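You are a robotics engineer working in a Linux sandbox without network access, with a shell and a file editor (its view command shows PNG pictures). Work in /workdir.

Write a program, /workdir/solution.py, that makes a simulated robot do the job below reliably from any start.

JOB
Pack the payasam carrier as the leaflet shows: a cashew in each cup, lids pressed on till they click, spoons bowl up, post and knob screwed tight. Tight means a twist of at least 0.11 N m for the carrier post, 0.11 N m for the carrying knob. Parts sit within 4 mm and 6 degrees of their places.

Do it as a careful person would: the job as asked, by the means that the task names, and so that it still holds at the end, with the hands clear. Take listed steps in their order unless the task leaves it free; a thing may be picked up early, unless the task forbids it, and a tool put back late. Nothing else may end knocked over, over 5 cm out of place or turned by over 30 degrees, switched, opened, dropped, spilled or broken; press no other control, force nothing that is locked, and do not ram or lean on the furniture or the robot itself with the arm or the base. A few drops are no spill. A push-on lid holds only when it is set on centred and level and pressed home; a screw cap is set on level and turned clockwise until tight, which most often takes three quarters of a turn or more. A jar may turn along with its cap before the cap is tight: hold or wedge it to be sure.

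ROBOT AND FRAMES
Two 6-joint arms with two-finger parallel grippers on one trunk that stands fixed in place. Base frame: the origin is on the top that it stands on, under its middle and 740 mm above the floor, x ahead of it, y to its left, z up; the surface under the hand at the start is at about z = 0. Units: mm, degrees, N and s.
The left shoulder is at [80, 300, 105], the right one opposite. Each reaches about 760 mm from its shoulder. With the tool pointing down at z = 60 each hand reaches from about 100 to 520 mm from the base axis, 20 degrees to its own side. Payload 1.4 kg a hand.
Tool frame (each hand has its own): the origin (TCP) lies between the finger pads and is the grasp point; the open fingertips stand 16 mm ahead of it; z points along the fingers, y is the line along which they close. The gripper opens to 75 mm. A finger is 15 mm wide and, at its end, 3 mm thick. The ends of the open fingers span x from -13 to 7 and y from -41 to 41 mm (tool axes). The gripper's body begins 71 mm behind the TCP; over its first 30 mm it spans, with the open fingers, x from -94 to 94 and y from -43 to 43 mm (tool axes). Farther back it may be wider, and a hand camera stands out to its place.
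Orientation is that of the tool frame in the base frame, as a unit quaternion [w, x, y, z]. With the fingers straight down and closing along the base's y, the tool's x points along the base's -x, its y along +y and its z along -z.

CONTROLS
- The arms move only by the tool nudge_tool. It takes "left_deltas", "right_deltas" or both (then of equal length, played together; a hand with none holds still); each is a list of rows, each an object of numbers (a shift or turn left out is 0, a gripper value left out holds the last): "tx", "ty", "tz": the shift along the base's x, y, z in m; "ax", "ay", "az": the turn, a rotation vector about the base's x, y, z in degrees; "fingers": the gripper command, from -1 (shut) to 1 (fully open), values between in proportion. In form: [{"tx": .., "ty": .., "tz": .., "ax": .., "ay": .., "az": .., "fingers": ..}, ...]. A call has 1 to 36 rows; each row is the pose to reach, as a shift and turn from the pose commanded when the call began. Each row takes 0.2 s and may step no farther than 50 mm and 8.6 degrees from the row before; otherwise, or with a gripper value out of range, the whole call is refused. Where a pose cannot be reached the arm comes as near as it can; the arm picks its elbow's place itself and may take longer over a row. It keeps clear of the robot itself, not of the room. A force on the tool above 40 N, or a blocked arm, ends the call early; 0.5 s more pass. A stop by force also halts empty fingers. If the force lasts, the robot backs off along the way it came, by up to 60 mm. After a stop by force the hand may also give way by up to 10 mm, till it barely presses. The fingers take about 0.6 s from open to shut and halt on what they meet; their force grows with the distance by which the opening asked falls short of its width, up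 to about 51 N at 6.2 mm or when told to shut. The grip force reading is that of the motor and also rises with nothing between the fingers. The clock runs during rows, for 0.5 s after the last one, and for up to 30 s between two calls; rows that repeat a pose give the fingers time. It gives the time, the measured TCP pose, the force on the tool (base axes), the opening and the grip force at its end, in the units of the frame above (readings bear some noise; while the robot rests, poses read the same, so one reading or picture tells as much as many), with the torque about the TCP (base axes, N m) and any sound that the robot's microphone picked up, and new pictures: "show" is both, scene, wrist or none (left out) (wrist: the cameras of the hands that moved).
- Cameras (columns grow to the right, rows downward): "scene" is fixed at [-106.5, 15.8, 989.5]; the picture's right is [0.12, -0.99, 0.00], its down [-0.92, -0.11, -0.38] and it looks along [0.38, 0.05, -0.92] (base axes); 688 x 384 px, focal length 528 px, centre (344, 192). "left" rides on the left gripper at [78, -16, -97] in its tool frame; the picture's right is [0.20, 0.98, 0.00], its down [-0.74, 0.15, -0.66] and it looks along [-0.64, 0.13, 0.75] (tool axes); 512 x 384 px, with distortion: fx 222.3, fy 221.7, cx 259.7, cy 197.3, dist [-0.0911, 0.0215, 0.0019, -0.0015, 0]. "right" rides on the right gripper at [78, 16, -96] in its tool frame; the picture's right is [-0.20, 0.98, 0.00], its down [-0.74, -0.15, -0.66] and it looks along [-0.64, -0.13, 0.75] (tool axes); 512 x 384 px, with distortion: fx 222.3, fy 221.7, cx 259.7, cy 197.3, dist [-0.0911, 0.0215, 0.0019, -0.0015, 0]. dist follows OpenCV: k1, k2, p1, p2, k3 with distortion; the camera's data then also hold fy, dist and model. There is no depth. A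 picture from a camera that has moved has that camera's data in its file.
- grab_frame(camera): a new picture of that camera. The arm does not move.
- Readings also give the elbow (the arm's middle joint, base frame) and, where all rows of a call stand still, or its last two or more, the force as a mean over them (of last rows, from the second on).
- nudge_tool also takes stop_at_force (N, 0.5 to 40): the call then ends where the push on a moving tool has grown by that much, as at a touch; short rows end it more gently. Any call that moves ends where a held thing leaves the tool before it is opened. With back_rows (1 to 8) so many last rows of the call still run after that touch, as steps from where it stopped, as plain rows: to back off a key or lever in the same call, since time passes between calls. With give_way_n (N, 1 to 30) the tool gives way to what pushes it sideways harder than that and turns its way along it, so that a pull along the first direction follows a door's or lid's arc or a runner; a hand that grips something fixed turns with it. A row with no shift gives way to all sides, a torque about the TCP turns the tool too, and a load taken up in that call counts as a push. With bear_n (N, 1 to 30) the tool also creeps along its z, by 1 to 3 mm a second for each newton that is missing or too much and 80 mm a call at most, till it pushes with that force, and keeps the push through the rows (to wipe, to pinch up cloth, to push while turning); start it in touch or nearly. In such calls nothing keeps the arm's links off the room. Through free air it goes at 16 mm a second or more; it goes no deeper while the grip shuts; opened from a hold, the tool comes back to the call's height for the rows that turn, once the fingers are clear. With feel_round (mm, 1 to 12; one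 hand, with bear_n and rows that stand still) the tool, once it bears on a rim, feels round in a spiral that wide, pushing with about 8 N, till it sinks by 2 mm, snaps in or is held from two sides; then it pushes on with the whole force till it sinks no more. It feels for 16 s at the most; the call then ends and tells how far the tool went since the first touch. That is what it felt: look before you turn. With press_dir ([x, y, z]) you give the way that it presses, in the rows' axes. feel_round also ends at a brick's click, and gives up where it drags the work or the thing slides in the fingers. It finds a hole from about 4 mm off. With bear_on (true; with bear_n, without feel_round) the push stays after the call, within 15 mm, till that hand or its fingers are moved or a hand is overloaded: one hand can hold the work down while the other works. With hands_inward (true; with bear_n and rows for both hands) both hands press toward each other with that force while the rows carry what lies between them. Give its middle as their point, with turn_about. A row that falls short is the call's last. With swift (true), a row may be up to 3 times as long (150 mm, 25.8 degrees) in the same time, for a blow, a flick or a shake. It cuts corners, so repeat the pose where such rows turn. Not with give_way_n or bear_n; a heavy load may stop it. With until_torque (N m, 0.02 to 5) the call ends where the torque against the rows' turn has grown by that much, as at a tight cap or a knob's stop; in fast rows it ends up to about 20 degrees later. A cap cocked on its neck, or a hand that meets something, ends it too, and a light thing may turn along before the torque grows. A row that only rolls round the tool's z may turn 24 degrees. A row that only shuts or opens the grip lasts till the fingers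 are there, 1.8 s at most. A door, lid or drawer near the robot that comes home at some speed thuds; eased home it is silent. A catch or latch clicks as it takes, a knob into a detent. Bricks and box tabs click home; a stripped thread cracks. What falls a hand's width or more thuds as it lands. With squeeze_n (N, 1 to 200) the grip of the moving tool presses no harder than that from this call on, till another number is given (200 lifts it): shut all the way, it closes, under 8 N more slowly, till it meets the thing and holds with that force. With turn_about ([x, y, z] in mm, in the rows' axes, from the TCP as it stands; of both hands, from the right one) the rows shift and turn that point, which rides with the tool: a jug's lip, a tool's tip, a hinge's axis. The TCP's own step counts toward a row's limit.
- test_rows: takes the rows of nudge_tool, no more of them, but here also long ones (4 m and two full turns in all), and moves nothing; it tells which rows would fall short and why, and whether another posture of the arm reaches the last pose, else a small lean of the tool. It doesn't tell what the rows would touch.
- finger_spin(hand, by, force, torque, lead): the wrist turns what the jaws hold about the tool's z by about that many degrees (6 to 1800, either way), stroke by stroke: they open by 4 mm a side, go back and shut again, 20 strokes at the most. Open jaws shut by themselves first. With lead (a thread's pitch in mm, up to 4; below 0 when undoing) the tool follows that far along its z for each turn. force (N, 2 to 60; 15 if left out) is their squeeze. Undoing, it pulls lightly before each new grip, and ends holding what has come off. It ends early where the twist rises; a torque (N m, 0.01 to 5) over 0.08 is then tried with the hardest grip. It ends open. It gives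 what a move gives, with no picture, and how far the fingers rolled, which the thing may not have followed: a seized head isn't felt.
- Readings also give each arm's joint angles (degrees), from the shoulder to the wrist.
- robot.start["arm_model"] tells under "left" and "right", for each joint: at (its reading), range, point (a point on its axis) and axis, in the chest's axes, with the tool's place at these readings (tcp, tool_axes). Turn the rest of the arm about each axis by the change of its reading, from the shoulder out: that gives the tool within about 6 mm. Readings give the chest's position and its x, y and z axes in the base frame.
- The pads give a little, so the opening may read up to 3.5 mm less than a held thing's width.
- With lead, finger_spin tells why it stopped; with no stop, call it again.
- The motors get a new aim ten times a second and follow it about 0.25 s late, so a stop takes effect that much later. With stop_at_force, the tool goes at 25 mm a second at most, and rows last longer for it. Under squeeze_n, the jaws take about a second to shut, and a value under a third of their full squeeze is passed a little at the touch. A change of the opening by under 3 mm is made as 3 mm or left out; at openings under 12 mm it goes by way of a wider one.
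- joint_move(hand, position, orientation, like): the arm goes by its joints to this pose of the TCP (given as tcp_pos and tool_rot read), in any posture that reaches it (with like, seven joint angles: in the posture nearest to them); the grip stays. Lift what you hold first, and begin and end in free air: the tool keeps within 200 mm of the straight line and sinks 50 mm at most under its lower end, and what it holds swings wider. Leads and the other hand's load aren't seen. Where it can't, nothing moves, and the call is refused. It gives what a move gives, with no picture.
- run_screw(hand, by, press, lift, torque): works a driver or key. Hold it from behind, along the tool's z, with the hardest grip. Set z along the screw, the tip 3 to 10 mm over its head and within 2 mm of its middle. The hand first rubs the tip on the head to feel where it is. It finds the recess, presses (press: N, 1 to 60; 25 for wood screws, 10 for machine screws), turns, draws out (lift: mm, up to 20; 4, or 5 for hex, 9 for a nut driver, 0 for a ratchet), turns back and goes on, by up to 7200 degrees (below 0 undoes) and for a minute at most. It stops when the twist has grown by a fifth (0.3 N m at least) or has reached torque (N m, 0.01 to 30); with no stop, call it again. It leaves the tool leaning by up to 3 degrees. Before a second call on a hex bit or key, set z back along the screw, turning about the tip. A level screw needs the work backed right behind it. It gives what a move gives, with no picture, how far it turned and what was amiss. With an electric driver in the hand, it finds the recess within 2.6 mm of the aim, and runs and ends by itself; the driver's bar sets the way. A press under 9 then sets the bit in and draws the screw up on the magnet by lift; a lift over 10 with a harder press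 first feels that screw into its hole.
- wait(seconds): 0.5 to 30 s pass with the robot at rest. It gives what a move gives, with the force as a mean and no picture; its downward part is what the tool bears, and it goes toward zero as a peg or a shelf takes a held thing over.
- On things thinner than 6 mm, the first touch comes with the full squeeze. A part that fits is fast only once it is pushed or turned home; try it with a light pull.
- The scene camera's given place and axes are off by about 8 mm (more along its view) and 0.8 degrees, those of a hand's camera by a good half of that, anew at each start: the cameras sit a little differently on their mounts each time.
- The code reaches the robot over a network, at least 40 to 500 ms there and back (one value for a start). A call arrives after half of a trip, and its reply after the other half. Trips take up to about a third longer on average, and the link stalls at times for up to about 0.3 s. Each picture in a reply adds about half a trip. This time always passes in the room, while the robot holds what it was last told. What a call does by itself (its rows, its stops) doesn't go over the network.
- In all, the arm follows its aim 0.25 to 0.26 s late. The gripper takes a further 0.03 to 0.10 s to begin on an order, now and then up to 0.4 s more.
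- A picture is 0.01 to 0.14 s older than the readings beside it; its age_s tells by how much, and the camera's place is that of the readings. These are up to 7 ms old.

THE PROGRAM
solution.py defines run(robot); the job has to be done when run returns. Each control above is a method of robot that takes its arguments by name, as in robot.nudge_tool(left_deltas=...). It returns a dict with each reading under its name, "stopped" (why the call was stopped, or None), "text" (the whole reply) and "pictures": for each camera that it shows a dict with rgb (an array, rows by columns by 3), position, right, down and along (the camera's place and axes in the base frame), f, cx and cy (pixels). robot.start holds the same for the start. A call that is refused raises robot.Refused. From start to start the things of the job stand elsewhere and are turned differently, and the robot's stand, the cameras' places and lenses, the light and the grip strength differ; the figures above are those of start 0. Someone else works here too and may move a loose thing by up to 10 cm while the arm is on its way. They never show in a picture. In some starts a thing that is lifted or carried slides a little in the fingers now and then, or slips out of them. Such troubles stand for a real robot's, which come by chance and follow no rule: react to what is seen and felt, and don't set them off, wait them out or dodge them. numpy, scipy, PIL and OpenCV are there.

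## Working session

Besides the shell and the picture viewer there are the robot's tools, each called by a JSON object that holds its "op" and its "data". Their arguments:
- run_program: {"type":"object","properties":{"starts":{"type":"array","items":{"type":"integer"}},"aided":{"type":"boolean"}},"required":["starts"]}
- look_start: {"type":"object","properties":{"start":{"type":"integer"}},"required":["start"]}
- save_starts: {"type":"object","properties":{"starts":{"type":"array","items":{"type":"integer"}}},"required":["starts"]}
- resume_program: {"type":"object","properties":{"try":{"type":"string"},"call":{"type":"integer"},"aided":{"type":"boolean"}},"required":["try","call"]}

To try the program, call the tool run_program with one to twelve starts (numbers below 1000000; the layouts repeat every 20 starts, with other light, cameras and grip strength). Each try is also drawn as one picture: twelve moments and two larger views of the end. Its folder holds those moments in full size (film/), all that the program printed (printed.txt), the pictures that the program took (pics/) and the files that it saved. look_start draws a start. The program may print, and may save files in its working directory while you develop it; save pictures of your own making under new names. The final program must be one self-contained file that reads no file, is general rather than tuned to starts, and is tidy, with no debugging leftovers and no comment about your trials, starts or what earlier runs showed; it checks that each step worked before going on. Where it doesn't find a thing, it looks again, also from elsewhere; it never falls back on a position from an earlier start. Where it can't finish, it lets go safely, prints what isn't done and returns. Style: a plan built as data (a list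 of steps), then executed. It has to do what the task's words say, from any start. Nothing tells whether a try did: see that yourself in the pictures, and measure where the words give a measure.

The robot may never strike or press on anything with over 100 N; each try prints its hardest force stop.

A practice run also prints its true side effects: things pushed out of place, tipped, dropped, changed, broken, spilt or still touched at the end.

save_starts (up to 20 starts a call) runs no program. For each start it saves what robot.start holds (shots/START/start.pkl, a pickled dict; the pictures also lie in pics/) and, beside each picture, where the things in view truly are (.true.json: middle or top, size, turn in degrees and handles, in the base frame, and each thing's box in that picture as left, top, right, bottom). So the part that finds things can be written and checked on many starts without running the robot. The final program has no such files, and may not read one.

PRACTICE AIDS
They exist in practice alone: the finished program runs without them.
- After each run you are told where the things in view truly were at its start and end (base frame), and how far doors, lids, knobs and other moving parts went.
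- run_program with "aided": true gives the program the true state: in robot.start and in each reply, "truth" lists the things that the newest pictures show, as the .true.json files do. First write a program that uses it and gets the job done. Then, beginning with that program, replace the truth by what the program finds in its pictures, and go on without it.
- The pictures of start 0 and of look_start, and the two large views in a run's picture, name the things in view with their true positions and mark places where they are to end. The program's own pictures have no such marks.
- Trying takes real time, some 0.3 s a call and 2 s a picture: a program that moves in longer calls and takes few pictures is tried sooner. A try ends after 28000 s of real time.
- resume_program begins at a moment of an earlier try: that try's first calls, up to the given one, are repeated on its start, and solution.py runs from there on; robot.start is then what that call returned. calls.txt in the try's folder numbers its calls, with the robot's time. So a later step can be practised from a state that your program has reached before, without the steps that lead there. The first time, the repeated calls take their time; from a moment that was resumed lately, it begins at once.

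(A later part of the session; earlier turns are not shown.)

{"op": "run_program", "data": {"starts": [3,4,9,5], "aided": true}}

```text
start 3: the program ran to its end; ended at 1413 s after 1291 calls; force stops 0; side effects: none; picture: runs/022_start3/film.png
truly, at the start (base frame, mm): carrier base middle [265.0, 20.0, 22.0], turned -90.0 degrees; payasam cup middle [238.0, 165.0, 32.0], turned 67.0 degrees; payasam spoon middle [364.0, -140.0, 56.0], turned -90.0 degrees; payasam cup middle [235.0, 263.0, 32.0], turned -178.0 degrees; fried cashew middle [327.0, 333.0, 9.0], turned -21.0 degrees; payasam spoon middle [364.0, -190.0, 56.0], turned -90.0 degrees; payasam cup middle [325.0, 190.0, 32.0], turned 90.0 degrees; fried cashew middle [273.0, 401.0, 9.0], turned 135.0 degrees; payasam spoon middle [364.0, -240.0, 56.0], turned -90.0 degrees; payasam cup middle [325.0, 280.0, 32.0], turned 90.0 degrees; fried cashew middle [224.0, 325.0, 9.0], turned -7.0 degrees; payasam spoon middle [364.0, -290.0, 56.0], turned -90.0 degrees; keeper plate middle [215.0, -333.0, 10.0], turned 90.0 degrees; thick washer middle [300.0, -298.0, 8.0], turned 90.0 degrees; cup lid middle [203.0, -145.0, 10.0], turned 90.0 degrees; cup lid middle [203.0, -230.0, 10.0], turned 90.0 degrees
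truly, at the end (base frame, mm): carrier base middle [265.0, 20.0, 22.0], turned -90.0 degrees; payasam cup middle [238.0, 165.0, 32.0], turned 67.0 degrees; payasam spoon middle [338.0, -238.0, 19.0], turned -48.0 degrees; payasam cup middle [235.0, 263.0, 32.0], turned -178.0 degrees; fried cashew middle [327.0, 333.0, 9.0], turned -21.0 degrees; payasam spoon middle [265.0, -56.0, 59.0], turned -90.0 degrees; payasam cup middle [325.0, 190.0, 32.0], turned 90.0 degrees; fried cashew middle [273.0, 401.0, 9.0], turned 135.0 degrees; payasam spoon middle [349.0, -216.0, 21.0], turned -106.0 degrees; payasam cup middle [325.0, 280.0, 32.0], turned 90.0 degrees; fried cashew middle [224.0, 325.0, 9.0], turned -7.0 degrees; payasam spoon middle [348.0, 20.0, 59.0], turned -87.0 degrees; keeper plate middle [216.0, -332.0, 10.0], turned 90.0 degrees; thick washer middle [301.0, -297.0, 8.0], turned 90.0 degrees; cup lid middle [203.0, -144.0, 10.0], turned 90.0 degrees; cup lid middle [204.0, -229.0, 10.0], turned 90.0 degrees
spoon in tube 1: the spoon sticks in its tube
spoon in tube 2: the spoon is not where it was
spoon in tube 2: the spoon sticks in its tube
spoon in tube 2: the spoon sticks in its tube
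spoon in tube 2: the spoon sticks in its tube
spoon in tube 2: the spoon sticks in its tube
spoon in tube 2: the spoon sticks in its tube
spoon in tube 2: the spoon sticks in its tube
spoon in tube 3: the spoon is not where it was
spoon in tube 3: the spoon sticks in its tube
spoon in tube 3: the spoon does not go in
spoon in tube 3: the spoon does not go in
spoon in tube 3: the spoon does not go in
spoon in tube 3: the spoon does not go in
spoon in tube 3: the spoon sticks in its tube
spoon in tube 4: the spoon is not where it was
real 2013 cpu 80

start 4: the program ran to its end; ended at 495 s after 316 calls; force stops 0; side effects: none; picture: runs/022_start4/film.png
truly, at the start (base frame, mm): carrier base middle [315.0, 20.0, 22.0], turned -90.0 degrees; payasam cup middle [268.0, 217.0, 32.0], turned -90.0 degrees; payasam spoon middle [414.0, -140.0, 56.0], turned -91.0 degrees; payasam cup middle [252.0, 289.0, 32.0], turned 87.0 degrees; fried cashew middle [310.0, 340.0, 9.0], turned -37.0 degrees; payasam spoon middle [412.0, -190.0, 56.0], turned -91.0 degrees; payasam cup middle [367.0, 179.0, 32.0], turned -140.0 degrees; fried cashew middle [327.0, 404.0, 9.0], turned -138.0 degrees; payasam spoon middle [411.0, -240.0, 56.0], turned -91.0 degrees; payasam cup middle [384.0, 323.0, 32.0], turned -12.0 degrees; fried cashew middle [382.0, 403.0, 9.0], turned 103.0 degrees; payasam spoon middle [410.0, -290.0, 56.0], turned -91.0 degrees; keeper plate middle [260.0, -330.0, 10.0], turned 89.0 degrees; thick washer middle [346.0, -297.0, 8.0], turned 89.0 degrees; cup lid middle [253.0, -142.0, 10.0], turned 89.0 degrees; cup lid middle [251.0, -227.0, 10.0], turned 89.0 degrees
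truly, at the end (base frame, mm): carrier base middle [315.0, 20.0, 22.0], turned -90.0 degrees; payasam cup middle [268.0, 217.0, 32.0], turned -90.0 degrees; payasam spoon middle [315.0, -56.0, 59.0], turned -87.0 degrees; payasam cup middle [252.0, 289.0, 32.0], turned 87.0 degrees; payasam spoon middle [237.0, 22.0, 59.0], turned -91.0 degrees; payasam cup middle [367.0, 179.0, 32.0], turned -140.0 degrees; payasam spoon middle [315.0, 100.0, 59.0], turned -91.0 degrees; payasam cup middle [384.0, 323.0, 32.0], turned -12.0 degrees; payasam spoon middle [393.0, 22.0, 59.0], turned -90.0 degrees; keeper plate middle [260.0, -330.0, 10.0], turned 89.0 degrees; thick washer middle [346.0, -297.0, 8.0], turned 89.0 degrees; cup lid middle [253.0, -142.0, 10.0], turned 89.0 degrees; cup lid middle [251.0, -227.0, 10.0], turned 89.0 degrees; cup lid middle [337.0, -144.0, 10.0], turned 89.0 degrees; cup lid middle [335.0, -229.0, 10.0], turned 89.0 degrees; carrier post middle [408.0, -350.0, 50.0], turned 89.0 degrees
spoon in tube 2: the spoon is not where it was
spoon in tube 4: the spoon sticks in its tube
real 535 cpu 39

start 9: the program ran to its end; ended at 399 s after 259 calls; force stops 0; side effects: none; picture: runs/022_start9/film.png
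truly, at the start (base frame, mm): carrier base middle [315.0, -180.0, 22.0], turned -90.0 degrees; payasam cup middle [269.0, -28.0, 32.0], turned -107.0 degrees; payasam spoon middle [416.0, -342.0, 56.0], turned -91.0 degrees; payasam cup middle [265.0, 80.0, 32.0], turned 90.0 degrees; fried cashew middle [351.0, 169.0, 9.0], turned -157.0 degrees; payasam spoon middle [416.0, -392.0, 56.0], turned -91.0 degrees; payasam cup middle [375.0, -10.0, 32.0], turned 90.0 degrees; fried cashew middle [192.0, 46.0, 5.0], turned 89.0 degrees; payasam spoon middle [415.0, -442.0, 56.0], turned -91.0 degrees; payasam cup middle [403.0, 64.0, 32.0], turned -152.0 degrees; fried cashew middle [420.0, 205.0, 9.0], turned -97.0 degrees; payasam spoon middle [415.0, -492.0, 56.0], turned -91.0 degrees; keeper plate middle [266.0, -533.0, 10.0], turned 89.0 degrees; thick washer middle [351.0, -499.0, 8.0], turned 89.0 degrees; cup lid middle [256.0, -345.0, 10.0], turned 89.0 degrees; cup lid middle [255.0, -430.0, 10.0], turned 89.0 degrees
truly, at the end (base frame, mm): carrier base middle [315.0, -180.0, 22.0], turned -90.0 degrees; payasam cup middle [269.0, -28.0, 32.0], turned -107.0 degrees; fried cashew middle [247.0, 175.0, 9.0], turned 90.0 degrees; payasam spoon middle [416.0, -340.0, 56.0], turned -90.0 degrees; payasam cup middle [265.0, 80.0, 32.0], turned 90.0 degrees; fried cashew middle [351.0, 169.0, 9.0], turned -157.0 degrees; payasam spoon middle [316.0, -99.0, 59.0], turned -68.0 degrees; payasam cup middle [375.0, -10.0, 32.0], turned 90.0 degrees; payasam spoon middle [462.0, -427.0, 2.0], turned -179.0 degrees; payasam cup middle [403.0, 64.0, 32.0], turned -152.0 degrees; payasam spoon middle [393.0, -178.0, 59.0], turned -91.0 degrees; keeper plate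 middle [266.0, -532.0, 10.0], turned 90.0 degrees; thick washer middle [352.0, -498.0, 8.0], turned 90.0 degrees; cup lid middle [255.0, -344.0, 10.0], turned 90.0 degrees; cup lid middle [255.0, -429.0, 10.0], turned 90.0 degrees; cup lid middle [339.0, -345.0, 10.0], turned 90.0 degrees
spoon in tube 1: the spoon sticks in its tube
spoon in tube 2: the spoon is not where it was
spoon in tube 3: the spoon is not where it was
spoon in tube 3: the spoon is not where it was
spoon in tube 3: the spoon is not where it was
spoon in tube 3: no arm can bring a spoon there
spoon in tube 3: no arm can bring a spoon there
spoon in tube 3: no arm can bring a spoon there
spoon in tube 3: no arm can bring a spoon there
spoon in tube 4: no arm can bring a spoon there
spoon in tube 4: no arm can bring a spoon there
spoon in tube 4: no arm can bring a spoon there
spoon in tube 4: no arm can bring a spoon there
spoon in tube 4: no arm can bring a spoon there
spoon in tube 4: no arm can bring a spoon there
spoon in tube 4: no arm can bring a spoon there
real 412 cpu 37

start 5: the program ran to its end; ended at 1154 s after 750 calls; force stops 0; side effects: none; picture: runs/022_start5/film.png
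truly, at the start (base frame, mm): carrier base middle [315.0, 120.0, 22.0], turned -90.0 degrees; payasam cup middle [247.0, 289.0, 32.0], turned 83.0 degrees; payasam spoon middle [414.0, -40.0, 56.0], turned -90.0 degrees; payasam cup middle [218.0, 431.0, 32.0], turned 21.0 degrees; fried cashew middle [407.0, 472.0, 9.0], turned 20.0 degrees; payasam spoon middle [414.0, -90.0, 56.0], turned -90.0 degrees; payasam cup middle [362.0, 292.0, 32.0], turned 65.0 degrees; fried cashew middle [206.0, 353.0, 9.0], turned 21.0 degrees; payasam spoon middle [414.0, -140.0, 56.0], turned -90.0 degrees; payasam cup middle [324.0, 394.0, 32.0], turned 112.0 degrees; fried cashew middle [396.0, 368.0, 9.0], turned 86.0 degrees; payasam spoon middle [414.0, -190.0, 56.0], turned -90.0 degrees; keeper plate middle [265.0, -233.0, 10.0], turned 90.0 degrees; thick washer middle [350.0, -198.0, 8.0], turned 90.0 degrees; cup lid middle [241.0, -33.0, 10.0], turned 124.0 degrees; cup lid middle [238.0, -131.0, 10.0], turned -61.0 degrees
truly, at the end (base frame, mm): carrier base middle [315.0, 120.0, 22.0], turned -90.0 degrees; payasam cup middle [247.0, 289.0, 32.0], turned 83.0 degrees; payasam spoon middle [410.0, -40.0, 56.0], turned -114.0 degrees; payasam cup middle [218.0, 431.0, 32.0], turned 21.0 degrees; fried cashew middle [407.0, 472.0, 9.0], turned 20.0 degrees; payasam spoon middle [393.0, 122.0, 59.0], turned -95.0 degrees; payasam cup middle [362.0, 292.0, 32.0], turned 65.0 degrees; fried cashew middle [206.0, 353.0, 9.0], turned 21.0 degrees; payasam spoon middle [319.0, 198.0, 59.0], turned -91.0 degrees; payasam cup middle [324.0, 394.0, 32.0], turned 112.0 degrees; fried cashew middle [396.0, 368.0, 9.0], turned 86.0 degrees; payasam spoon middle [237.0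, 119.0, 59.0], turned -89.0 degrees; keeper plate middle [265.0, -233.0, 10.0], turned 90.0 degrees; thick washer middle [350.0, -198.0, 8.0], turned 90.0 degrees; cup lid middle [241.0, -33.0, 10.0], turned 124.0 degrees; cup lid middle [238.0, -131.0, 10.0], turned -61.0 degrees
spoon in tube 1: the spoon sticks in its tube
spoon in tube 1: the spoon sticks in its tube
spoon in tube 1: the spoon sticks in its tube
spoon in tube 1: the spoon sticks in its tube
spoon in tube 1: the spoon sticks in its tube
spoon in tube 2: the spoon sticks in its tube
spoon in tube 2: the spoon sticks in its tube
spoon in tube 2: the spoon sticks in its tube
spoon in tube 4: the spoon is not where it was
spoon in tube 4: the spoon is not where it was
spoon in tube 4: the spoon is not where it was
spoon in tube 4: the spoon is not where it was
spoon in tube 4: no arm can bring a spoon there
spoon in tube 4: no arm can bring a spoon there
spoon in tube 4: no arm can bring a spoon there
real 1404 cpu 76
```

```bash
cd /workdir; ls; ls runs | tail -20; wc -l src/*.py; cat build.sh
```

```text
__pycache__
build.sh
dev
kin0.py
pics
runs
shots
solution.py
src
src_bak1
start0
v
009_start12
009_start9
010_start0
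011_start0
012_start0
013_start0
013_start12
014_start0
014_start12
015_start12
016_start0
017_start12
018_start12
019_start12
020_start12
021_start12
022_start3
022_start4
022_start5
022_start9
  278 src/a_geo.py
  217 src/b_see.py
  214 src/c_arm.py
  298 src/d_room.py
  669 src/e_job.py
   87 src/z_dev.py
 1763 total
#!/bin/bash
cd /workdir; cat src/[a-e]_*.py > dev/prog.py
if [ "$1" = final ]; then cp dev/prog.py solution.py; else cat dev/prog.py src/z_dev.py $1 > solution.py; fi
python3 -m py_compile solution.py
```

```bash
cd /workdir; sed -n 1,420p src/e_job.py
```

```text
# --------------------------------------------------------------------- job

TILTS = np.arange(-25, 46, 5.)
SWEEP = ((190, -60), (200, 80), (210, 220), (210, 360), (210, 490), (300, 430), (300, 280), (300, 130))
SWEEP_VARIANTS = ((0, 0, 10), (25, 50, -25), (-20, -60, 10), (30, -20, -5))
LOOSE_KINDS = (PLATE, CUP, LID, KNOB, WASHER, POST, SPOON, CASHEW)
NUDGED = resting(5, 0.1, 3)
DITHER = ((0, 0), (0, 0), (1.5, 0), (-1.5, 0), (0, 1.5), (0, -1.5), (3, 0), (-3, 0))
PITCH, TIGHT = 1.25, 0.18
CANT = 5
ATTEMPTS = 7


@dataclass
class Seat:
    """Where a part is set: its pose on a parent, and how far above that its foot meets the mouth."""
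    parent: Body
    local: np.ndarray
    depth: float = 0
    play: float = 2

    def pose(self):
        return self.parent.pose() @ self.local if self.parent else self.local

    def offset(self, body):
        return apply(inv(self.pose()), body.place())

    def holds(self, body, sunk=0.):
        """Whether a part sits here, this far below where it was set."""
        offset = apply(inv(self.pose()), body.middle()) - body.kind.shape.middle + sunk * UP
        if body.kind is CASHEW:
            return norm(offset[:2]) < 16 and abs(offset[2]) < 9
        return norm(offset[:2]) < (4.4 if body.kind is SPOON else 3.8) and abs(offset[2]) < 3 and lean(inv(self.pose()) @ body.pose()) < 5.5


@dataclass
class Grasp:
    """A way to move a part: the arm, its tilt, and its yaws on the part and at the seat."""
    cost: float
    arm: Arm
    tilt: float
    take: float
    leave: float


def gripping(kind, yaw, tilt):
    """The tool's pose in the frame of a part that it grips."""
    axes = pointing(yaw, tilt)
    height = kind.tips + np.maximum(4 * np.sin(tilt * RAD), -8 * np.sin(tilt * RAD))
    return frame(np.multiply.outer(height, UP) - axes @ TIP, axes)


def slipping(body):
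    """The doubt about a held part that may have slid or swung in the fingers."""
    shift = lever(body.local[:3, 3] - TIP + 5 * UP)
    return shift @ spread(2, 0.3, 3, 1, 6, 2) @ shift.T


def settling(body):
    """The doubt about a part that was let go and may have dropped or tipped a little."""
    if body.kind is CASHEW:
        return spread(4, 4, 2, 4, 4, 15)
    return spread(0.8, 0.6, 0.2, 2.5, 4, 2) if body.kind is SPOON else spread(2, 2, 2.5, 4, 4, 4)


class Job:
    def __init__(self, robot):
        self.room = Room(robot)
        self.arms, self.packed, self.done = self.room.arms, {}, []
        self.mishaps, self.random, self.undo = 0, np.random.default_rng(0), None

    # ---- finding things

    def park(self, arm):
        place = np.array([210, 400 * arm.side, 180])
        if norm(arm.place() - place) > 30:
            self.room.travel(arm, frame(place, pointing(20 * arm.side, 12)), pace=40)

    def call(self, arm):
        """Makes room for this arm."""
        self.park(self.room.other(arm))

    def nearest(self, place):
        return min(self.arms, key=lambda arm: norm(place - arm.chain.points[0]))

    def inspect(self, arm, place, back, height, yaw, tilt=15, doubts=None):
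        """Looks at a place from above, turned by yaw from the arm's own heading."""
        yaw += arm.heading(place)
        return self.room.view(arm, place * [1, 1, 0] + spin(yaw) @ (-back, 0, height), yaw, tilt, doubts)

    def find_carrier(self, arm):
        room = self.room
        middle = room.carrier.place()[1] if room.carrier else 0
        for y, z in ((60, 190), (-60, 190), (160, 190), (0, 210), (-130, 180), (250, 190)):
            shot = room.view(arm, (190, middle + y * arm.side, z), -20 * arm.side, 10)
            if room.sees_carrier(shot) or room.catch_carrier(shot):
                return
        raise Trouble('the carrier was not found')

    def calibrate(self, arm):
        """Has a camera see the carrier from several sides."""
        room, seen = self.room, 0
        self.call(arm)
        self.find_carrier(arm)
        for back, height, yaw, tilt in ((60, 190, 0, 15), (15, 140, 45, 25), (15, 140, -45, 25)) * 3:
            shot = self.inspect(arm, room.carrier.place(), back, height, yaw, tilt)
            seen = seen + 1 if shot.shows(room.carrier) else int(room.catch_carrier(shot))
            if seen == 3:
                return
        raise Trouble(f'the {arm.name} camera cannot follow the carrier')

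    def sweep(self, arm, ahead, aside, tilt):
        """Pictures of this arm's half of the table."""
        self.call(arm)
        return [self.room.view(arm, (x + ahead, (y + aside) * arm.side, 175), -25 * arm.side * (y < 100), tilt)
                for x, y in SWEEP]

    def notice(self, shots):
        """Adds the things that are still missing and that these shots show."""
        room = self.room
        for kind in LOOSE_KINDS:
            missing = kind.count - len(room.all(kind))
            if not missing:
                continue
            cov = spread(4, 3, 0.5, 2, 3, 1) if kind is SPOON else resting(3.5, 0.2, 15 * (kind is CASHEW))
            found = [(score, room.backing(kind, pose, cov, shots), pose)
                     for score, pose in room.search(kind, shots, missing + 1) if score > 0.09]
            for score, support, pose in sorted(found, key=lambda f: -f[0] * f[1])[:missing]:
                if support > kind.clear and score * support > 0.04:
                    room.add(kind, pose, cov)
                    say('NOTICED', kind.name, pose[:3, 3].round(), round(score, 2), round(support, 2))
                    if kind is SPOON and all(norm(b.place() - pose[:3, 3]) > 20 for b in room.all(STAND)):
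                        room.add(STAND, frame(pose[:3, 3] - (3, 0, 0)), resting(3))

    def survey(self):
        room, shots = self.room, []
        for arm in self.arms:
            seen = 0
            for yaw, opening in ((25, 75), (25, 50), (10, 62), (40, 75), (0, 55), (30, 65)):
                if seen < 3:
                    room.travel(arm, frame((270, 260 * arm.side, 230), pointing(-yaw * arm.side, 45)), opening, 40)
                    arm.grip(opening)
                    seen += room.see_fingers(arm)
            self.park(arm)
        for arm in self.arms:
            self.calibrate(arm)
            shots += self.sweep(arm, *SWEEP_VARIANTS[0])
        room.find_trays(shots)
        self.notice(shots)
        self.hunt(lambda: [k for k in LOOSE_KINDS if k is not CASHEW and len(room.all(k)) < k.count], 2)
        far = np.median([b.place()[0] for b in room.all(SPOON)] or room.carrier.place()[0] + 100)
        room.leaflet = np.array([far + 45, room.carrier.place()[1], 0])

    def hunt(self, wanted, rounds):
        """Sweeps the table from other viewpoints for as long as some kinds are wanted."""
        for variant in (SWEEP_VARIANTS[1:] + SWEEP_VARIANTS[:1])[:rounds]:
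            for arm in self.arms[::1 if {CUP, CASHEW} & set(wanted()) else -1]:
                if wanted():
                    self.notice(self.sweep(arm, *variant))

    def loose(self, kind):
        return [body for body in self.room.all(kind) if body not in self.packed.values()]

    def seek(self, place):
        """Looks round a place from three sides for whatever is missing."""
        arm = self.nearest(place)
        self.call(arm)
        far = norm((place - arm.chain.points[0])[:2]) > 230
        self.notice([self.inspect(arm, place, 50 if far else -50, 175, yaw, 10 if far else -20) for yaw in (-40, 0, 40)])

    def keep_carrier(self):
        """Finds the carrier again if it is no longer seen where it was."""
        if self.room.carrier.misses > 1:
            arm = self.nearest(self.room.carrier.place())
            self.call(arm)
            self.find_carrier(arm)

    def take_stock(self, kind):
        """Forgets what is no longer seen, and searches until a loose thing of this kind is known."""
        room = self.room
        self.keep_carrier()
        for body in [b for k in LOOSE_KINDS for b in self.loose(k) if b.misses > 2]:
            say('LOST', body.kind.name, body.place().round())
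            room.bodies.remove(body)
            self.seek(body.place())
        self.hunt(lambda: [] if self.loose(kind) else [kind], 4)
        if not self.loose(kind):
            raise Trouble(f'no {kind.name} was found')

    # ---- choosing grasps

    def costs(self, arm, body, pose, yaws, rise, gap, inside=None):
        """What it costs to have the hand on a part at this pose, for each yaw and tilt."""
        yaw, tilt = (grid.ravel() for grid in np.meshgrid(yaws, TILTS, indexing='ij'))
        tools = pose @ gripping(body.kind, yaw, tilt)
        margin = arm.postures(np.array([tools, raised(tools, rise)]))[1].reshape(2, -1).min(0)
        fits = margin > 2
        cost = np.full(len(tools), np.inf)
        if fits.any():
            cloud = hand_cloud(arm, body.kind.width + gap)
            clear = self.room.clearance(tools[fits], cloud, [body, inside])
            cramped = 85 - norm((apply(tools[fits], cloud) - arm.chain.points[0])[..., :2], axis=2).min(1)
            aside = wrapped(bearing(tools[fits, :3, 1]) - 90 - arm.heading(pose[:3, 3]))
            cost[fits] = (np.maximum(9 - margin[fits], 0) ** 2 / 8 + np.maximum(8 - clear, 0) ** 2 / 4
                          + np.maximum(cramped / 7, 0) ** 2 + (aside / 60) ** 2 + np.where(clear < 0, np.inf, 0))
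        return cost.reshape(len(yaws), -1)

    def best_grasp(self, body, start, seat):
        """The cheapest way for either arm to move a part from a pose to a seat."""
        kind, found, around = body.kind, [], np.arange(0, 360, 10.)
        takes = np.array(kind.sides, float) if kind.sides else around
        leaves = takes if kind is SPOON else around
        for arm in self.arms:
            cost = self.costs(arm, body, start, takes, 42 if kind is SPOON else 15, 14) + ((TILTS - 12) / 13) ** 2
            cost = cost[:, None] + self.costs(arm, body, seat.pose(), leaves, seat.depth + 10, 10,
                                              seat.parent if kind is CASHEW else None)
            cost += self.mishaps * self.random.random((len(takes), 1, 1))
            i, j, k = np.unravel_index(cost.argmin(), cost.shape)
            found.append(Grasp(cost[i, j, k], arm, TILTS[k], takes[i], leaves[j]))
        return min(found, key=lambda grasp: grasp.cost)

    def spare_seats(self, body):
        """Where a part can be left for a while: a free tube, or the clearest spot of the table."""
        room = self.room
        if body.kind is SPOON:
            seats = [self.seat(step) for step in PLAN if step.kind is SPOON and step not in self.packed]
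            return sorted(seats, key=lambda seat: seat.pose()[1, 3])[:1]
        spots = np.array([(x, y, 0.) for x in range(150, 261, 20) for y in range(-100, 101, 20)])
        x, y, _, radius = room.obstacles([body]).T
        room_left = (np.hypot(spots[:, :1] - x, spots[:, 1:2] - y) - radius).min(1) - body.kind.shape.radius
        spot = spots[np.argmax(np.minimum(room_left, 40) - 0.05 * norm(spots - (200, 0, 0), axis=1))]
        spot[2] = room.floor(spot)
        return [Seat(None, frame(spot))]

    def route(self, kind, seat):
        """Which loose part to move, how, and where to: its seat, or a stop where the other arm takes over."""
        bodies = self.loose(kind)
        bodies = [body for body in bodies if self.room.aboard(body)] or bodies
        options = [(self.best_grasp(body, body.pose(), seat), body) for body in bodies]
        grasp, body = min(options, key=lambda option: option[0].cost + 2 * option[1].misses)
        cost, best = grasp.cost, (body, grasp, seat)
        for body in bodies if cost > 7 else ():
            for stop in self.spare_seats(body):
                first, second = self.best_grasp(body, body.pose(), stop), self.best_grasp(body, stop.pose(), seat)
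                if first.cost + second.cost + 5 < cost and norm(stop.offset(body)) > 15:
                    cost, best = first.cost + second.cost + 5, (body, first, stop)
        if cost == np.inf:
            raise Trouble(f'no arm can bring a {kind.name} there')
        return best

    # ---- taking and leaving

    def take(self, body, grasp):
        room, arm, kind = self.room, grasp.arm, body.kind
        opening = min(kind.width + 15, FULL_OPENING)
        above = kind.shape.height - kind.tips

        def aim(height=0.):
            return raised(body.pose() @ gripping(kind, grasp.take, grasp.tilt), height)

        def check():
            if not room.look(arm, {body: NUDGED}).shows(body):
                body.misses += 3
                raise Trouble(f'the {kind.name} is not where it was')

        self.call(arm)
        for each in self.arms:
            each.clicked = False
        room.travel(arm, aim(above + 25), max(opening, 45))
        check()
        arm.drive(arm.reaching(aim(min(above, 25) + 6)), 12, opening)
        arm.settle(aim(min(above, 25) + 6), 1.5, TIP)
        check()
        arm.drive(arm.reaching(aim(2)), 8)
        arm.settle(aim(), 1.0, TIP)
        room.look(arm)
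        arm.settle(aim(), 1.2, TIP)
        self.pinch(arm, body)
        arm.drive(arm.reaching(raised(arm.pose(), np.array([14, 28, 42] if kind is SPOON else [15]))), 8)
        self.watch(arm)

    def shut(self, arm, body):
        kind = body.kind
        arm.grip(0, squeeze_n=kind.squeeze)
        arm.grip(0)
        if not kind.width - kind.give < arm.width < kind.width + 4:
            self.room.belief.loosen(body, resting(2, 0.1, 5))
            raise Trouble(f'the fingers closed to {arm.width} mm on the {kind.name}')

    def pinch(self, arm, body):
        """Shuts the fingers on a part, which they centre between their pads."""
        kind = body.kind
        self.shut(arm, body)
        local = inv(arm.pose()) @ body.pose()
        pinch = apply(local, (kind.tips + 5) * UP)
        local = twisted(local, np.array([0, -pinch[1], 0, 0, 0, 0]), pinch)
        axis = local[:3, 2]
        local = twisted(local, np.r_[0, 0, 0, np.cross(axis, unit(axis * [1, 0, 1])) / RAD], pinch * [1, 0, 1])
        shift = lever(local[:3, 3] - pinch)
        cov = shift @ spread(0.8, 0.3, 0.8, 0.6, 1.5, 1) @ shift.T
        if kind is CASHEW:
            cov += spread(1, 1, 1, 6, 6, 6)
        body.attach(arm, arm.pose() @ local, cov)
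        arm.held = body

    def holding(self, arm):
        return arm.held and arm.width > arm.held.kind.width - arm.held.kind.give - 2

    def watch(self, arm, helper=None, doubts=None):
        """Checks that the part is still in the fingers and how it sits there, from two sides if there is a helper."""
        room, body = self.room, arm.held
        if not self.holding(arm):
            raise Trouble(f'the {body.kind.name} slipped out of the fingers')
        doubts = {body: slipping(body), **(doubts or {})}
        room.belief.loosen(body, slipping(body) * (0.15 if helper else 0.01))
        shot = room.look(arm, doubts)
        if helper:
            room.look(helper, doubts)
        return shot

    def bring_helper(self, grasp, seat):
        """Sets the idle hand where its camera sees the seat from the side; None if there is no such place."""
        room, helper = self.room, self.room.other(grasp.arm)
        target = seat.pose()[:3, 3]
        worker = np.vstack([hand_cloud(grasp.arm, grasp.arm.width + 15), WRIST])
        busy = np.vstack([apply(self.carrying(grasp, seat, height), worker)
                          for height in (0, seat.depth + 30, seat.depth + 70)])
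        cloud, heading = np.vstack([hand_cloud(helper, FULL_OPENING), WRIST]), helper.heading(target)
        poses = np.array([frame(target * [1, 1, 0] + spin(heading + yaw) @ (-back, 0, 0) + height * UP,
                                pointing(heading + yaw, tilt))
                          for back in (95, 115, 135, 160, 190) for height in (125, 150)
                          for tilt in (45, 35, 25, 15) for yaw in (0, 20, -20)])
        for pose in poses[helper.postures(poses)[1] > 5]:
            if cdist(apply(pose, cloud), busy).min() > 50 and room.clearance(pose, cloud)[0] > 18:
                room.travel(helper, pose, FULL_OPENING, pace=35)
                return helper

    def carrying(self, grasp, seat, height, aside=(0, 0)):
        """The tool's pose that has the held part upright, this far above its seat."""
        body, goal = grasp.arm.held, seat.pose()
        axes = spin(bearing(goal[:3, 0])) @ pointing(grasp.leave, grasp.tilt)
        place = apply(goal, spin(grasp.leave) @ (*aside, height))
        if body.kind is not CASHEW:
            axes = righting(axes @ body.local[:3, 2]) @ axes
        return frame(place - axes @ body.local[:3, 3], axes)

    def lower(self, grasp, seat, height, aside=(0, 0), pace=3):
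        grasp.arm.drive(grasp.arm.reaching(self.carrying(grasp, seat, height, aside)), pace, pressing=True)

    def stir(self, grasp, seat, height):
        """Circles under light pressure, to let the part find its mouth."""
        ways = [(r * c, r * s) for r, c, s in zip((1.5, 2, 2, 2, 2, 2, 2, 0), *arc(0, 420, 8))]
        grasp.arm.drive(grasp.arm.reaching(np.array([self.carrying(grasp, seat, height, way) for way in ways])),
                        1.5, pressing=True)

    def hover(self, grasp, seat):
        """Carries the held part to above its seat, and makes sure that the carrier is still there."""
        room, arm = self.room, grasp.arm
        for _ in range(3):
            height = max(seat.depth + 18, TUBE_TOP + 12 - seat.pose()[2, 3])
            room.travel(arm, self.carrying(grasp, seat, height), pace=25)
            if room.sees_carrier(self.watch(arm, doubts={room.carrier: NUDGED})) or not room.aboard(seat.parent):
                return
            say('  CARRIER?')
            self.find_carrier(arm)
        raise Trouble('the carrier cannot be made out')

    def insert(self, grasp, seat):
        """Lines the held part up over the mouth of its seat and lets it down, until it goes in."""
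        arm, mouth = grasp.arm, seat.depth
        body = arm.held
        self.hover(grasp, seat)
        helper = self.bring_helper(grasp, seat) if seat.play < 2 else None
        say('  helper', bool(helper))
        self.watch(arm, helper)
        for aside in DITHER:
            arm.drive(arm.reaching(self.carrying(grasp, seat, mouth + 8, aside)), 8)
            arm.settle(self.carrying(grasp, seat, mouth + 4, aside), 1.8, body.local[:3, 3])
            self.watch(arm, helper)
            arm.settle(self.carrying(grasp, seat, mouth + 3, aside), seat.play, body.local[:3, 3])
            probe = max(mouth - 8, -3) if body.kind is not CASHEW else 0
            self.lower(grasp, seat, probe, aside)
            say('  first', seat.offset(body).round(1), round(lean(body.pose()), 1), arm.force)
            if mouth and seat.offset(body)[2] > max(mouth - 3, 3) and body.kind is not SPOON:
                self.stir(grasp, seat, probe)
                say('  stirred', seat.offset(body).round(1), round(lean(body.pose()), 1), arm.force)
            self.watch(arm, helper)
            say('  seen', seat.offset(body).round(1), round(lean(body.pose()), 1))
            if body.kind is SPOON and seat.offset(body)[2] < mouth - 4 and norm(seat.offset(body)[:2]) < 6:
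                return self.cant(grasp, seat)
            for push in (3, 6):
                if 1.2 < seat.offset(body)[2] < (mouth - 2.5 if mouth else 20):
                    self.lower(grasp, seat, -push, pace=4)
                    self.watch(arm, helper)
                    say('  second', seat.offset(body).round(1), round(lean(body.pose()), 1), arm.force)
            if seat.holds(body):
                return
        raise Trouble(f'the {body.kind.name} does not go in')

    def cant(self, grasp, seat):
        """Slides a spoon down its tube, leant edgewise: wedged so, it cannot fall far over when it is let go."""
        arm, body = grasp.arm, grasp.arm.held
        axis = seat.pose()[:3, 0] * CANT * arm.side
        for push in (5, 10):
            heights = np.linspace(seat.offset(body)[2], -push, 8)[1:]
            pivots = apply(seat.pose(), np.outer(np.maximum(heights, 0) + seat.depth, UP) / 2)
            path = [twisted(self.carrying(grasp, seat, h), np.r_[0, 0, 0, axis], p) for h, p in zip(heights, pivots)]
            arm.drive(arm.reaching(np.array(path)), 4, pressing=True)
            say('  canted', seat.offset(body).round(1), round(lean(body.pose()), 1), arm.force)
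            if seat.offset(body)[2] < 1.5:
                return
        raise Trouble('the spoon sticks in its tube')

    def let_go(self, arm, seat):
        body, arm.held = arm.held, None
        arm.drive(arm.joints)
        pose = body.pose()
        arm.grip(min(body.kind.width + (16 if body.kind is SPOON else 10), FULL_OPENING))
```

```bash
cd /workdir; sed -n 420,669p src/e_job.py
```

```text
        arm.grip(min(body.kind.width + (16 if body.kind is SPOON else 10), FULL_OPENING))
        place = apply(seat.pose(), seat.offset(body) / 2 * (body.kind is not SPOON))
        body.attach(seat.parent, frame(place, righting(pose[:3, 2]) @ pose[:3, :3]), settling(body) / 4)
        return self.withdraw(arm, body)

    def withdraw(self, arm, body):
        arm.rise(body.kind.shape.height - body.kind.tips + 15)
        return self.room.look(arm, {body: settling(body)})

    def confirm(self, arm, shot, body, seat, sunk=0.):
        """Raises unless a part is seen to sit in its seat; in doubt it is looked at from other sides."""
        for yaw in (30, -30, 0, None):
            say('  placed', seat.offset(body).round(1), round(lean(body.pose()), 1), shot.fits.get(body) and round(shot.fits[body].support, 2))
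            if shot.shows(body) and seat.holds(body, sunk):
                return
            if yaw is not None:
                self.call(arm)
                shot = self.inspect(arm, body.place(), 25, max(150, body.middle()[2] + 70), yaw, 5, {body: settling(body)})
        if body.kind is not CASHEW:
            raise Trouble(f'the {body.kind.name} does not sit right')

    def home(self, body):
        """The seat that a loose part can be put back on."""
        if self.room.aboard(body):
            return None
        pose = frame(body.place(), spin(bearing(body.pose()[:3, 0])))
        stands = [stand for stand in self.room.all(STAND) if norm(stand.place() - body.place()) < 15]
        if body.kind is SPOON and stands:
            return Seat(stands[0], frame(axes=pose[:3, :3]), STAND.shape.height, 0.8)
        return Seat(None, pose)

    def set_aside(self, grasp, home):
        """Frees the hand of a part that could not be placed."""
        arm, body = grasp.arm, grasp.arm.held
        self.call(arm)
        seat = home or self.spare_seats(body)[0]
        yaw = grasp.take if home or body.kind is SPOON else arm.heading(seat.pose()[:3, 3])
        self.insert(Grasp(0, arm, grasp.tilt, yaw, yaw), seat)
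        self.let_go(arm, seat)

    def move(self, kind, seat):
        """Brings a loose part to a seat, handing it over on the way if that is easier."""
        for _ in range(3):
            self.take_stock(kind)
            body, grasp, stop = self.route(kind, seat)
            say('ROUTE', kind.name, body.place().round(), stop.pose()[:3, 3].round(), round(grasp.cost, 1), grasp.arm.name, grasp.tilt, grasp.take, grasp.leave, 'direct' if stop is seat else 'relay')
            self.undo = grasp, self.home(body)
            self.take(body, grasp)
            say('  width', grasp.arm.width)
            self.insert(grasp, stop)
            shot = self.let_go(grasp.arm, stop)
            if stop is seat:
                self.confirm(grasp.arm, shot, body, seat)
                return body
        raise Trouble(f'the {kind.name} did not get to its seat')

    def recover(self):
        """After a mishap, sets down what is still held and gets both hands free."""
        for arm in self.arms:
            body = arm.held
            if body:
                arm.grip(0)
            if self.holding(arm):
                self.set_aside(*self.undo)
                continue
            if body:
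                arm.held = None
                body.attach(None, frame(body.place() * [1, 1, 0]), NUDGED)
                body.misses = 3
            arm.grip(min(arm.width + 12, FULL_OPENING))
            arm.rise(np.clip(150 - arm.place()[2], 0, 45))

    # ---- fastening

    def best_swing(self, body):
        """The arm, tilt and yaws that give the widest stroke round a part."""
        found = []
        for arm in self.arms:
            yaws = arm.heading(body.place()) + np.arange(100, -101, -5.)
            costs = self.costs(arm, body, frame(body.place()), yaws, 5, 12)
            costs -= ((yaws - yaws[20]) / 60)[:, None] ** 2
            for tilt, cost in zip(TILTS, costs.T):
                blocked = np.r_[-1, np.flatnonzero(cost > 2), len(yaws)]
                k = np.diff(blocked).argmax()
                span = yaws[blocked[k] + 1:blocked[k + 1]][:35]
                found.append((len(span) - abs(tilt - 3) / 5, arm, tilt, span))
        return max(found, key=lambda swing: swing[0])[1:]

    def stroke(self, arm, body, yaws, around):
        """Grips a part and turns it through these yaws; returns how far it got and whether it resisted."""
        room, kind = self.room, body.kind
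        arm.drive(arm.reaching(around(np.linspace(self.yaw(arm, yaws), yaws[0], len(yaws)))), 12)
        room.look(arm)
        arm.settle(around(yaws[0]), 1.6, TIP)
        self.shut(arm, body)
        turns = (yaws[1:] - yaws[0])[:, None] * [0, 0, PITCH / 360, 0, 0, 1]
        path = arm.reaching(np.array([twisted(arm.pose(), twist, body.place()) for twist in turns]))
        limit = dict(bear_n=6, press_dir=[0, 0, -1], until_torque=TIGHT) if yaws[1] < yaws[0] else {}
        resisted = 'torque' in (arm.drive(path, **limit)['stopped'] or '')
        turned = yaws[0] - self.yaw(arm, yaws)
        arm.grip(kind.width + 14)
        body.local[2, 3] -= turned / 360 * PITCH
        room.belief.loosen(body, spread(0.1, 0.1, 0.4, 0.1, 0.1, 0))
        room.belief.loosen(room.carrier, resting(0.6, 0, 0.5))
        room.look(arm, {room.carrier: resting(3, 0.1, 15)})
        return turned, resisted

    def yaw(self, arm, near):
        return wrapped(bearing(arm.pose()[:3, 1]) - 90 - np.mean(near)) + np.mean(near)

    def screw(self, body, seat, sink):
        """Turns a part clockwise, stroke by stroke, until it is down and resists."""
        room, kind = self.room, body.kind
        arm, tilt, yaws = self.best_swing(body)
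        say('SWING', arm.name, tilt, round(yaws[0]), round(yaws[-1]))

        def around(yaw):
            return frame(body.place()) @ gripping(kind, yaw, tilt + 0 * yaw)

        self.call(arm)
        room.travel(arm, raised(around(yaws[0]), kind.shape.height - kind.tips + 15), kind.width + 16)
        if not room.sees_carrier(room.look(arm, {room.carrier: NUDGED})):
            room.carrier.misses += 2
            raise Trouble('the carrier is not where it was')
        arm.drive(arm.reaching(raised(around(yaws[0]), np.array([20, 10, 2]))), 8)
        total, stops = 0, 0
        while stops < 2 and total < sink / PITCH * 360 + 900:
            turned, resisted = self.stroke(arm, body, yaws, around)
            total, stops = total + max(turned, 20), stops + 1 if resisted else 0
            say('  stroke', round(turned), resisted, seat.offset(body).round(2), round(lean(body.pose()), 1), arm.torque, room.carrier.place().round(1), round(bearing(room.carrier.pose()[:3, 0]), 1))
        if seat.offset(body)[2] > 2.5 - sink:
            for _ in range(int(min(total, 900) / np.ptp(yaws)) + 1):
                self.stroke(arm, body, yaws[::-1], around)
            self.withdraw(arm, body)
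            raise Misfit(f'the {kind.name} does not run down its thread')
        self.confirm(arm, self.withdraw(arm, body), body, seat, sink)

    def press(self, body, seat, sink):
        """Presses a lid home with the shut fingertips, harder and harder until it clicks."""
        room, arm = self.room, self.nearest(body.place())
        top = apply(body.pose(), (0, 0, body.kind.shape.height))
        axes = np.array([pointing(arm.heading(top) + yaw, tilt)
                         for tilt in TILTS[TILTS >= 0] for yaw in (0, 20, -20, 40, -40)])
        poses = frame(top - axes @ TIP, axes)
        clear = room.clearance(poses, hand_cloud(arm, 0), [body, seat.parent])
        pose = poses[np.argmax((arm.postures(raised(poses, 15))[1] > 6) & (clear > 8))]

        def aim(height):
            return frame(apply(body.pose(), (body.kind.shape.height + height) * UP) - top) @ pose

        self.call(arm)
        room.travel(arm, aim(25), 30)
        if not room.sees_carrier(room.look(arm, {room.carrier: NUDGED})):
            room.carrier.misses += 2
            raise Trouble('the carrier is not where it was')
        arm.drive(arm.reaching(aim(6)), 8, 0)
        arm.grip(0, squeeze_n=25)
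        arm.settle(aim(3), 1.2, TIP)
        for force in (12, 18, 24, 30, 30):
            arm.command([arm.joints + arm.lag] * 12, bear_n=force, press_dir=[0, 0, -1])
            say('  press', force, (apply(arm.pose(), TIP) - top).round(1), arm.force)
            if any(each.clicked for each in self.arms):
                break
        arm.rise(25)
        arm.grip(FULL_OPENING)
        if not any(each.clicked for each in self.arms):
            room.look(arm, {body: settling(body)})
            raise Misfit('the lid does not click')
        body.attach(seat.parent, raised(seat.pose(), -sink), spread(*[0.3] * 6))

    # ---- steps

    def seat(self, step):
        parent = self.packed[step.on] if step.on else self.room.carrier
        return Seat(parent, frame(step.at), step.depth, step.play)

    def do(self, step):
        seat = self.seat(step)
        if step not in self.packed:
            self.packed[step] = self.move(step.kind, seat)
        if step.fasten:
            self.keep_carrier()
            step.fasten(self, self.packed[step], seat, step.sink)
        self.done.append(step)

    def attempt(self, step):
        """Does a step, beginning it anew after each mishap; returns whether it got done."""
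        for self.mishaps in range(ATTEMPTS):
            try:
                if self.mishaps:
                    self.recover()
                self.do(step)
                return True
            except (Trouble, self.room.robot.Refused) as trouble:
                say('TROUBLE', trouble)
                print(f'{step.text}: {trouble}')
                if isinstance(trouble, Misfit):
                    self.packed.pop(step, None)
        return False

    def leave(self):
        """Lets go safely and takes both hands away."""
        for tidy in (self.recover, self.recover, *(lambda arm=arm: self.park(arm) for arm in self.arms)):
            try:
                tidy()
            except (Trouble, self.room.robot.Refused) as trouble:
                print(trouble)


@dataclass(frozen=True)
class Step:
    """One part to pack: where it is set, on the carrier or on an earlier step's part, and what then fastens it."""
    text: str
    kind: Kind
    at: tuple
    depth: float
    play: float = 0.6
    on: 'Step' = None
    fasten: object = None
    sink: float = 0


THE_POST = Step('post screwed on the stud', POST, (0, 0, DECK + 5.4), 5.6, fasten=Job.screw, sink=4.8)
THE_CUPS = [Step(f'cup {n} in its ring', CUP, (*ring, DECK + 1), RING_TOP - DECK - 1, 1.0)
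            for n, ring in enumerate(RINGS, 1)]
PLAN = [
    THE_POST,
    *THE_CUPS,
    *(Step(f'cashew in cup {n}', CASHEW, (0, 0, 44), 0, 2.5, cup) for n, cup in enumerate(THE_CUPS, 1)),
    *(Step(f'lid pressed on cup {n}', LID, (0, 0, 46.8), 7.8, 0.7, cup, Job.press, 1.2)
      for n, cup in enumerate(THE_CUPS, 1)),
    Step('keeper plate on the post', PLATE, (0, 0, 60.2), 31.8, on=THE_POST),
    Step('washer on the post', WASHER, (0, 0, 71.8), 20.2, on=THE_POST),
    Step('knob screwed on the post', KNOB, (0, 0, 86.8), 5.4, on=THE_POST, fasten=Job.screw, sink=6.6),
    *(Step(f'spoon in tube {n}', SPOON, (*tube, DECK + 0.5), TUBE_TOP - DECK, 0.8) for n, tube in enumerate(TUBES, 1)),
]


def run(robot):
    job = Job(robot)
    try:
        job.survey()
        for step in PLAN:
            if not job.attempt(step):
                break
    except (Trouble, robot.Refused) as trouble:
        print(trouble)
    job.leave()
    missing = [step.text for step in PLAN if step not in job.done]
    print('Not done: ' + '; '.join(missing) if missing else 'The carrier is packed.')
```

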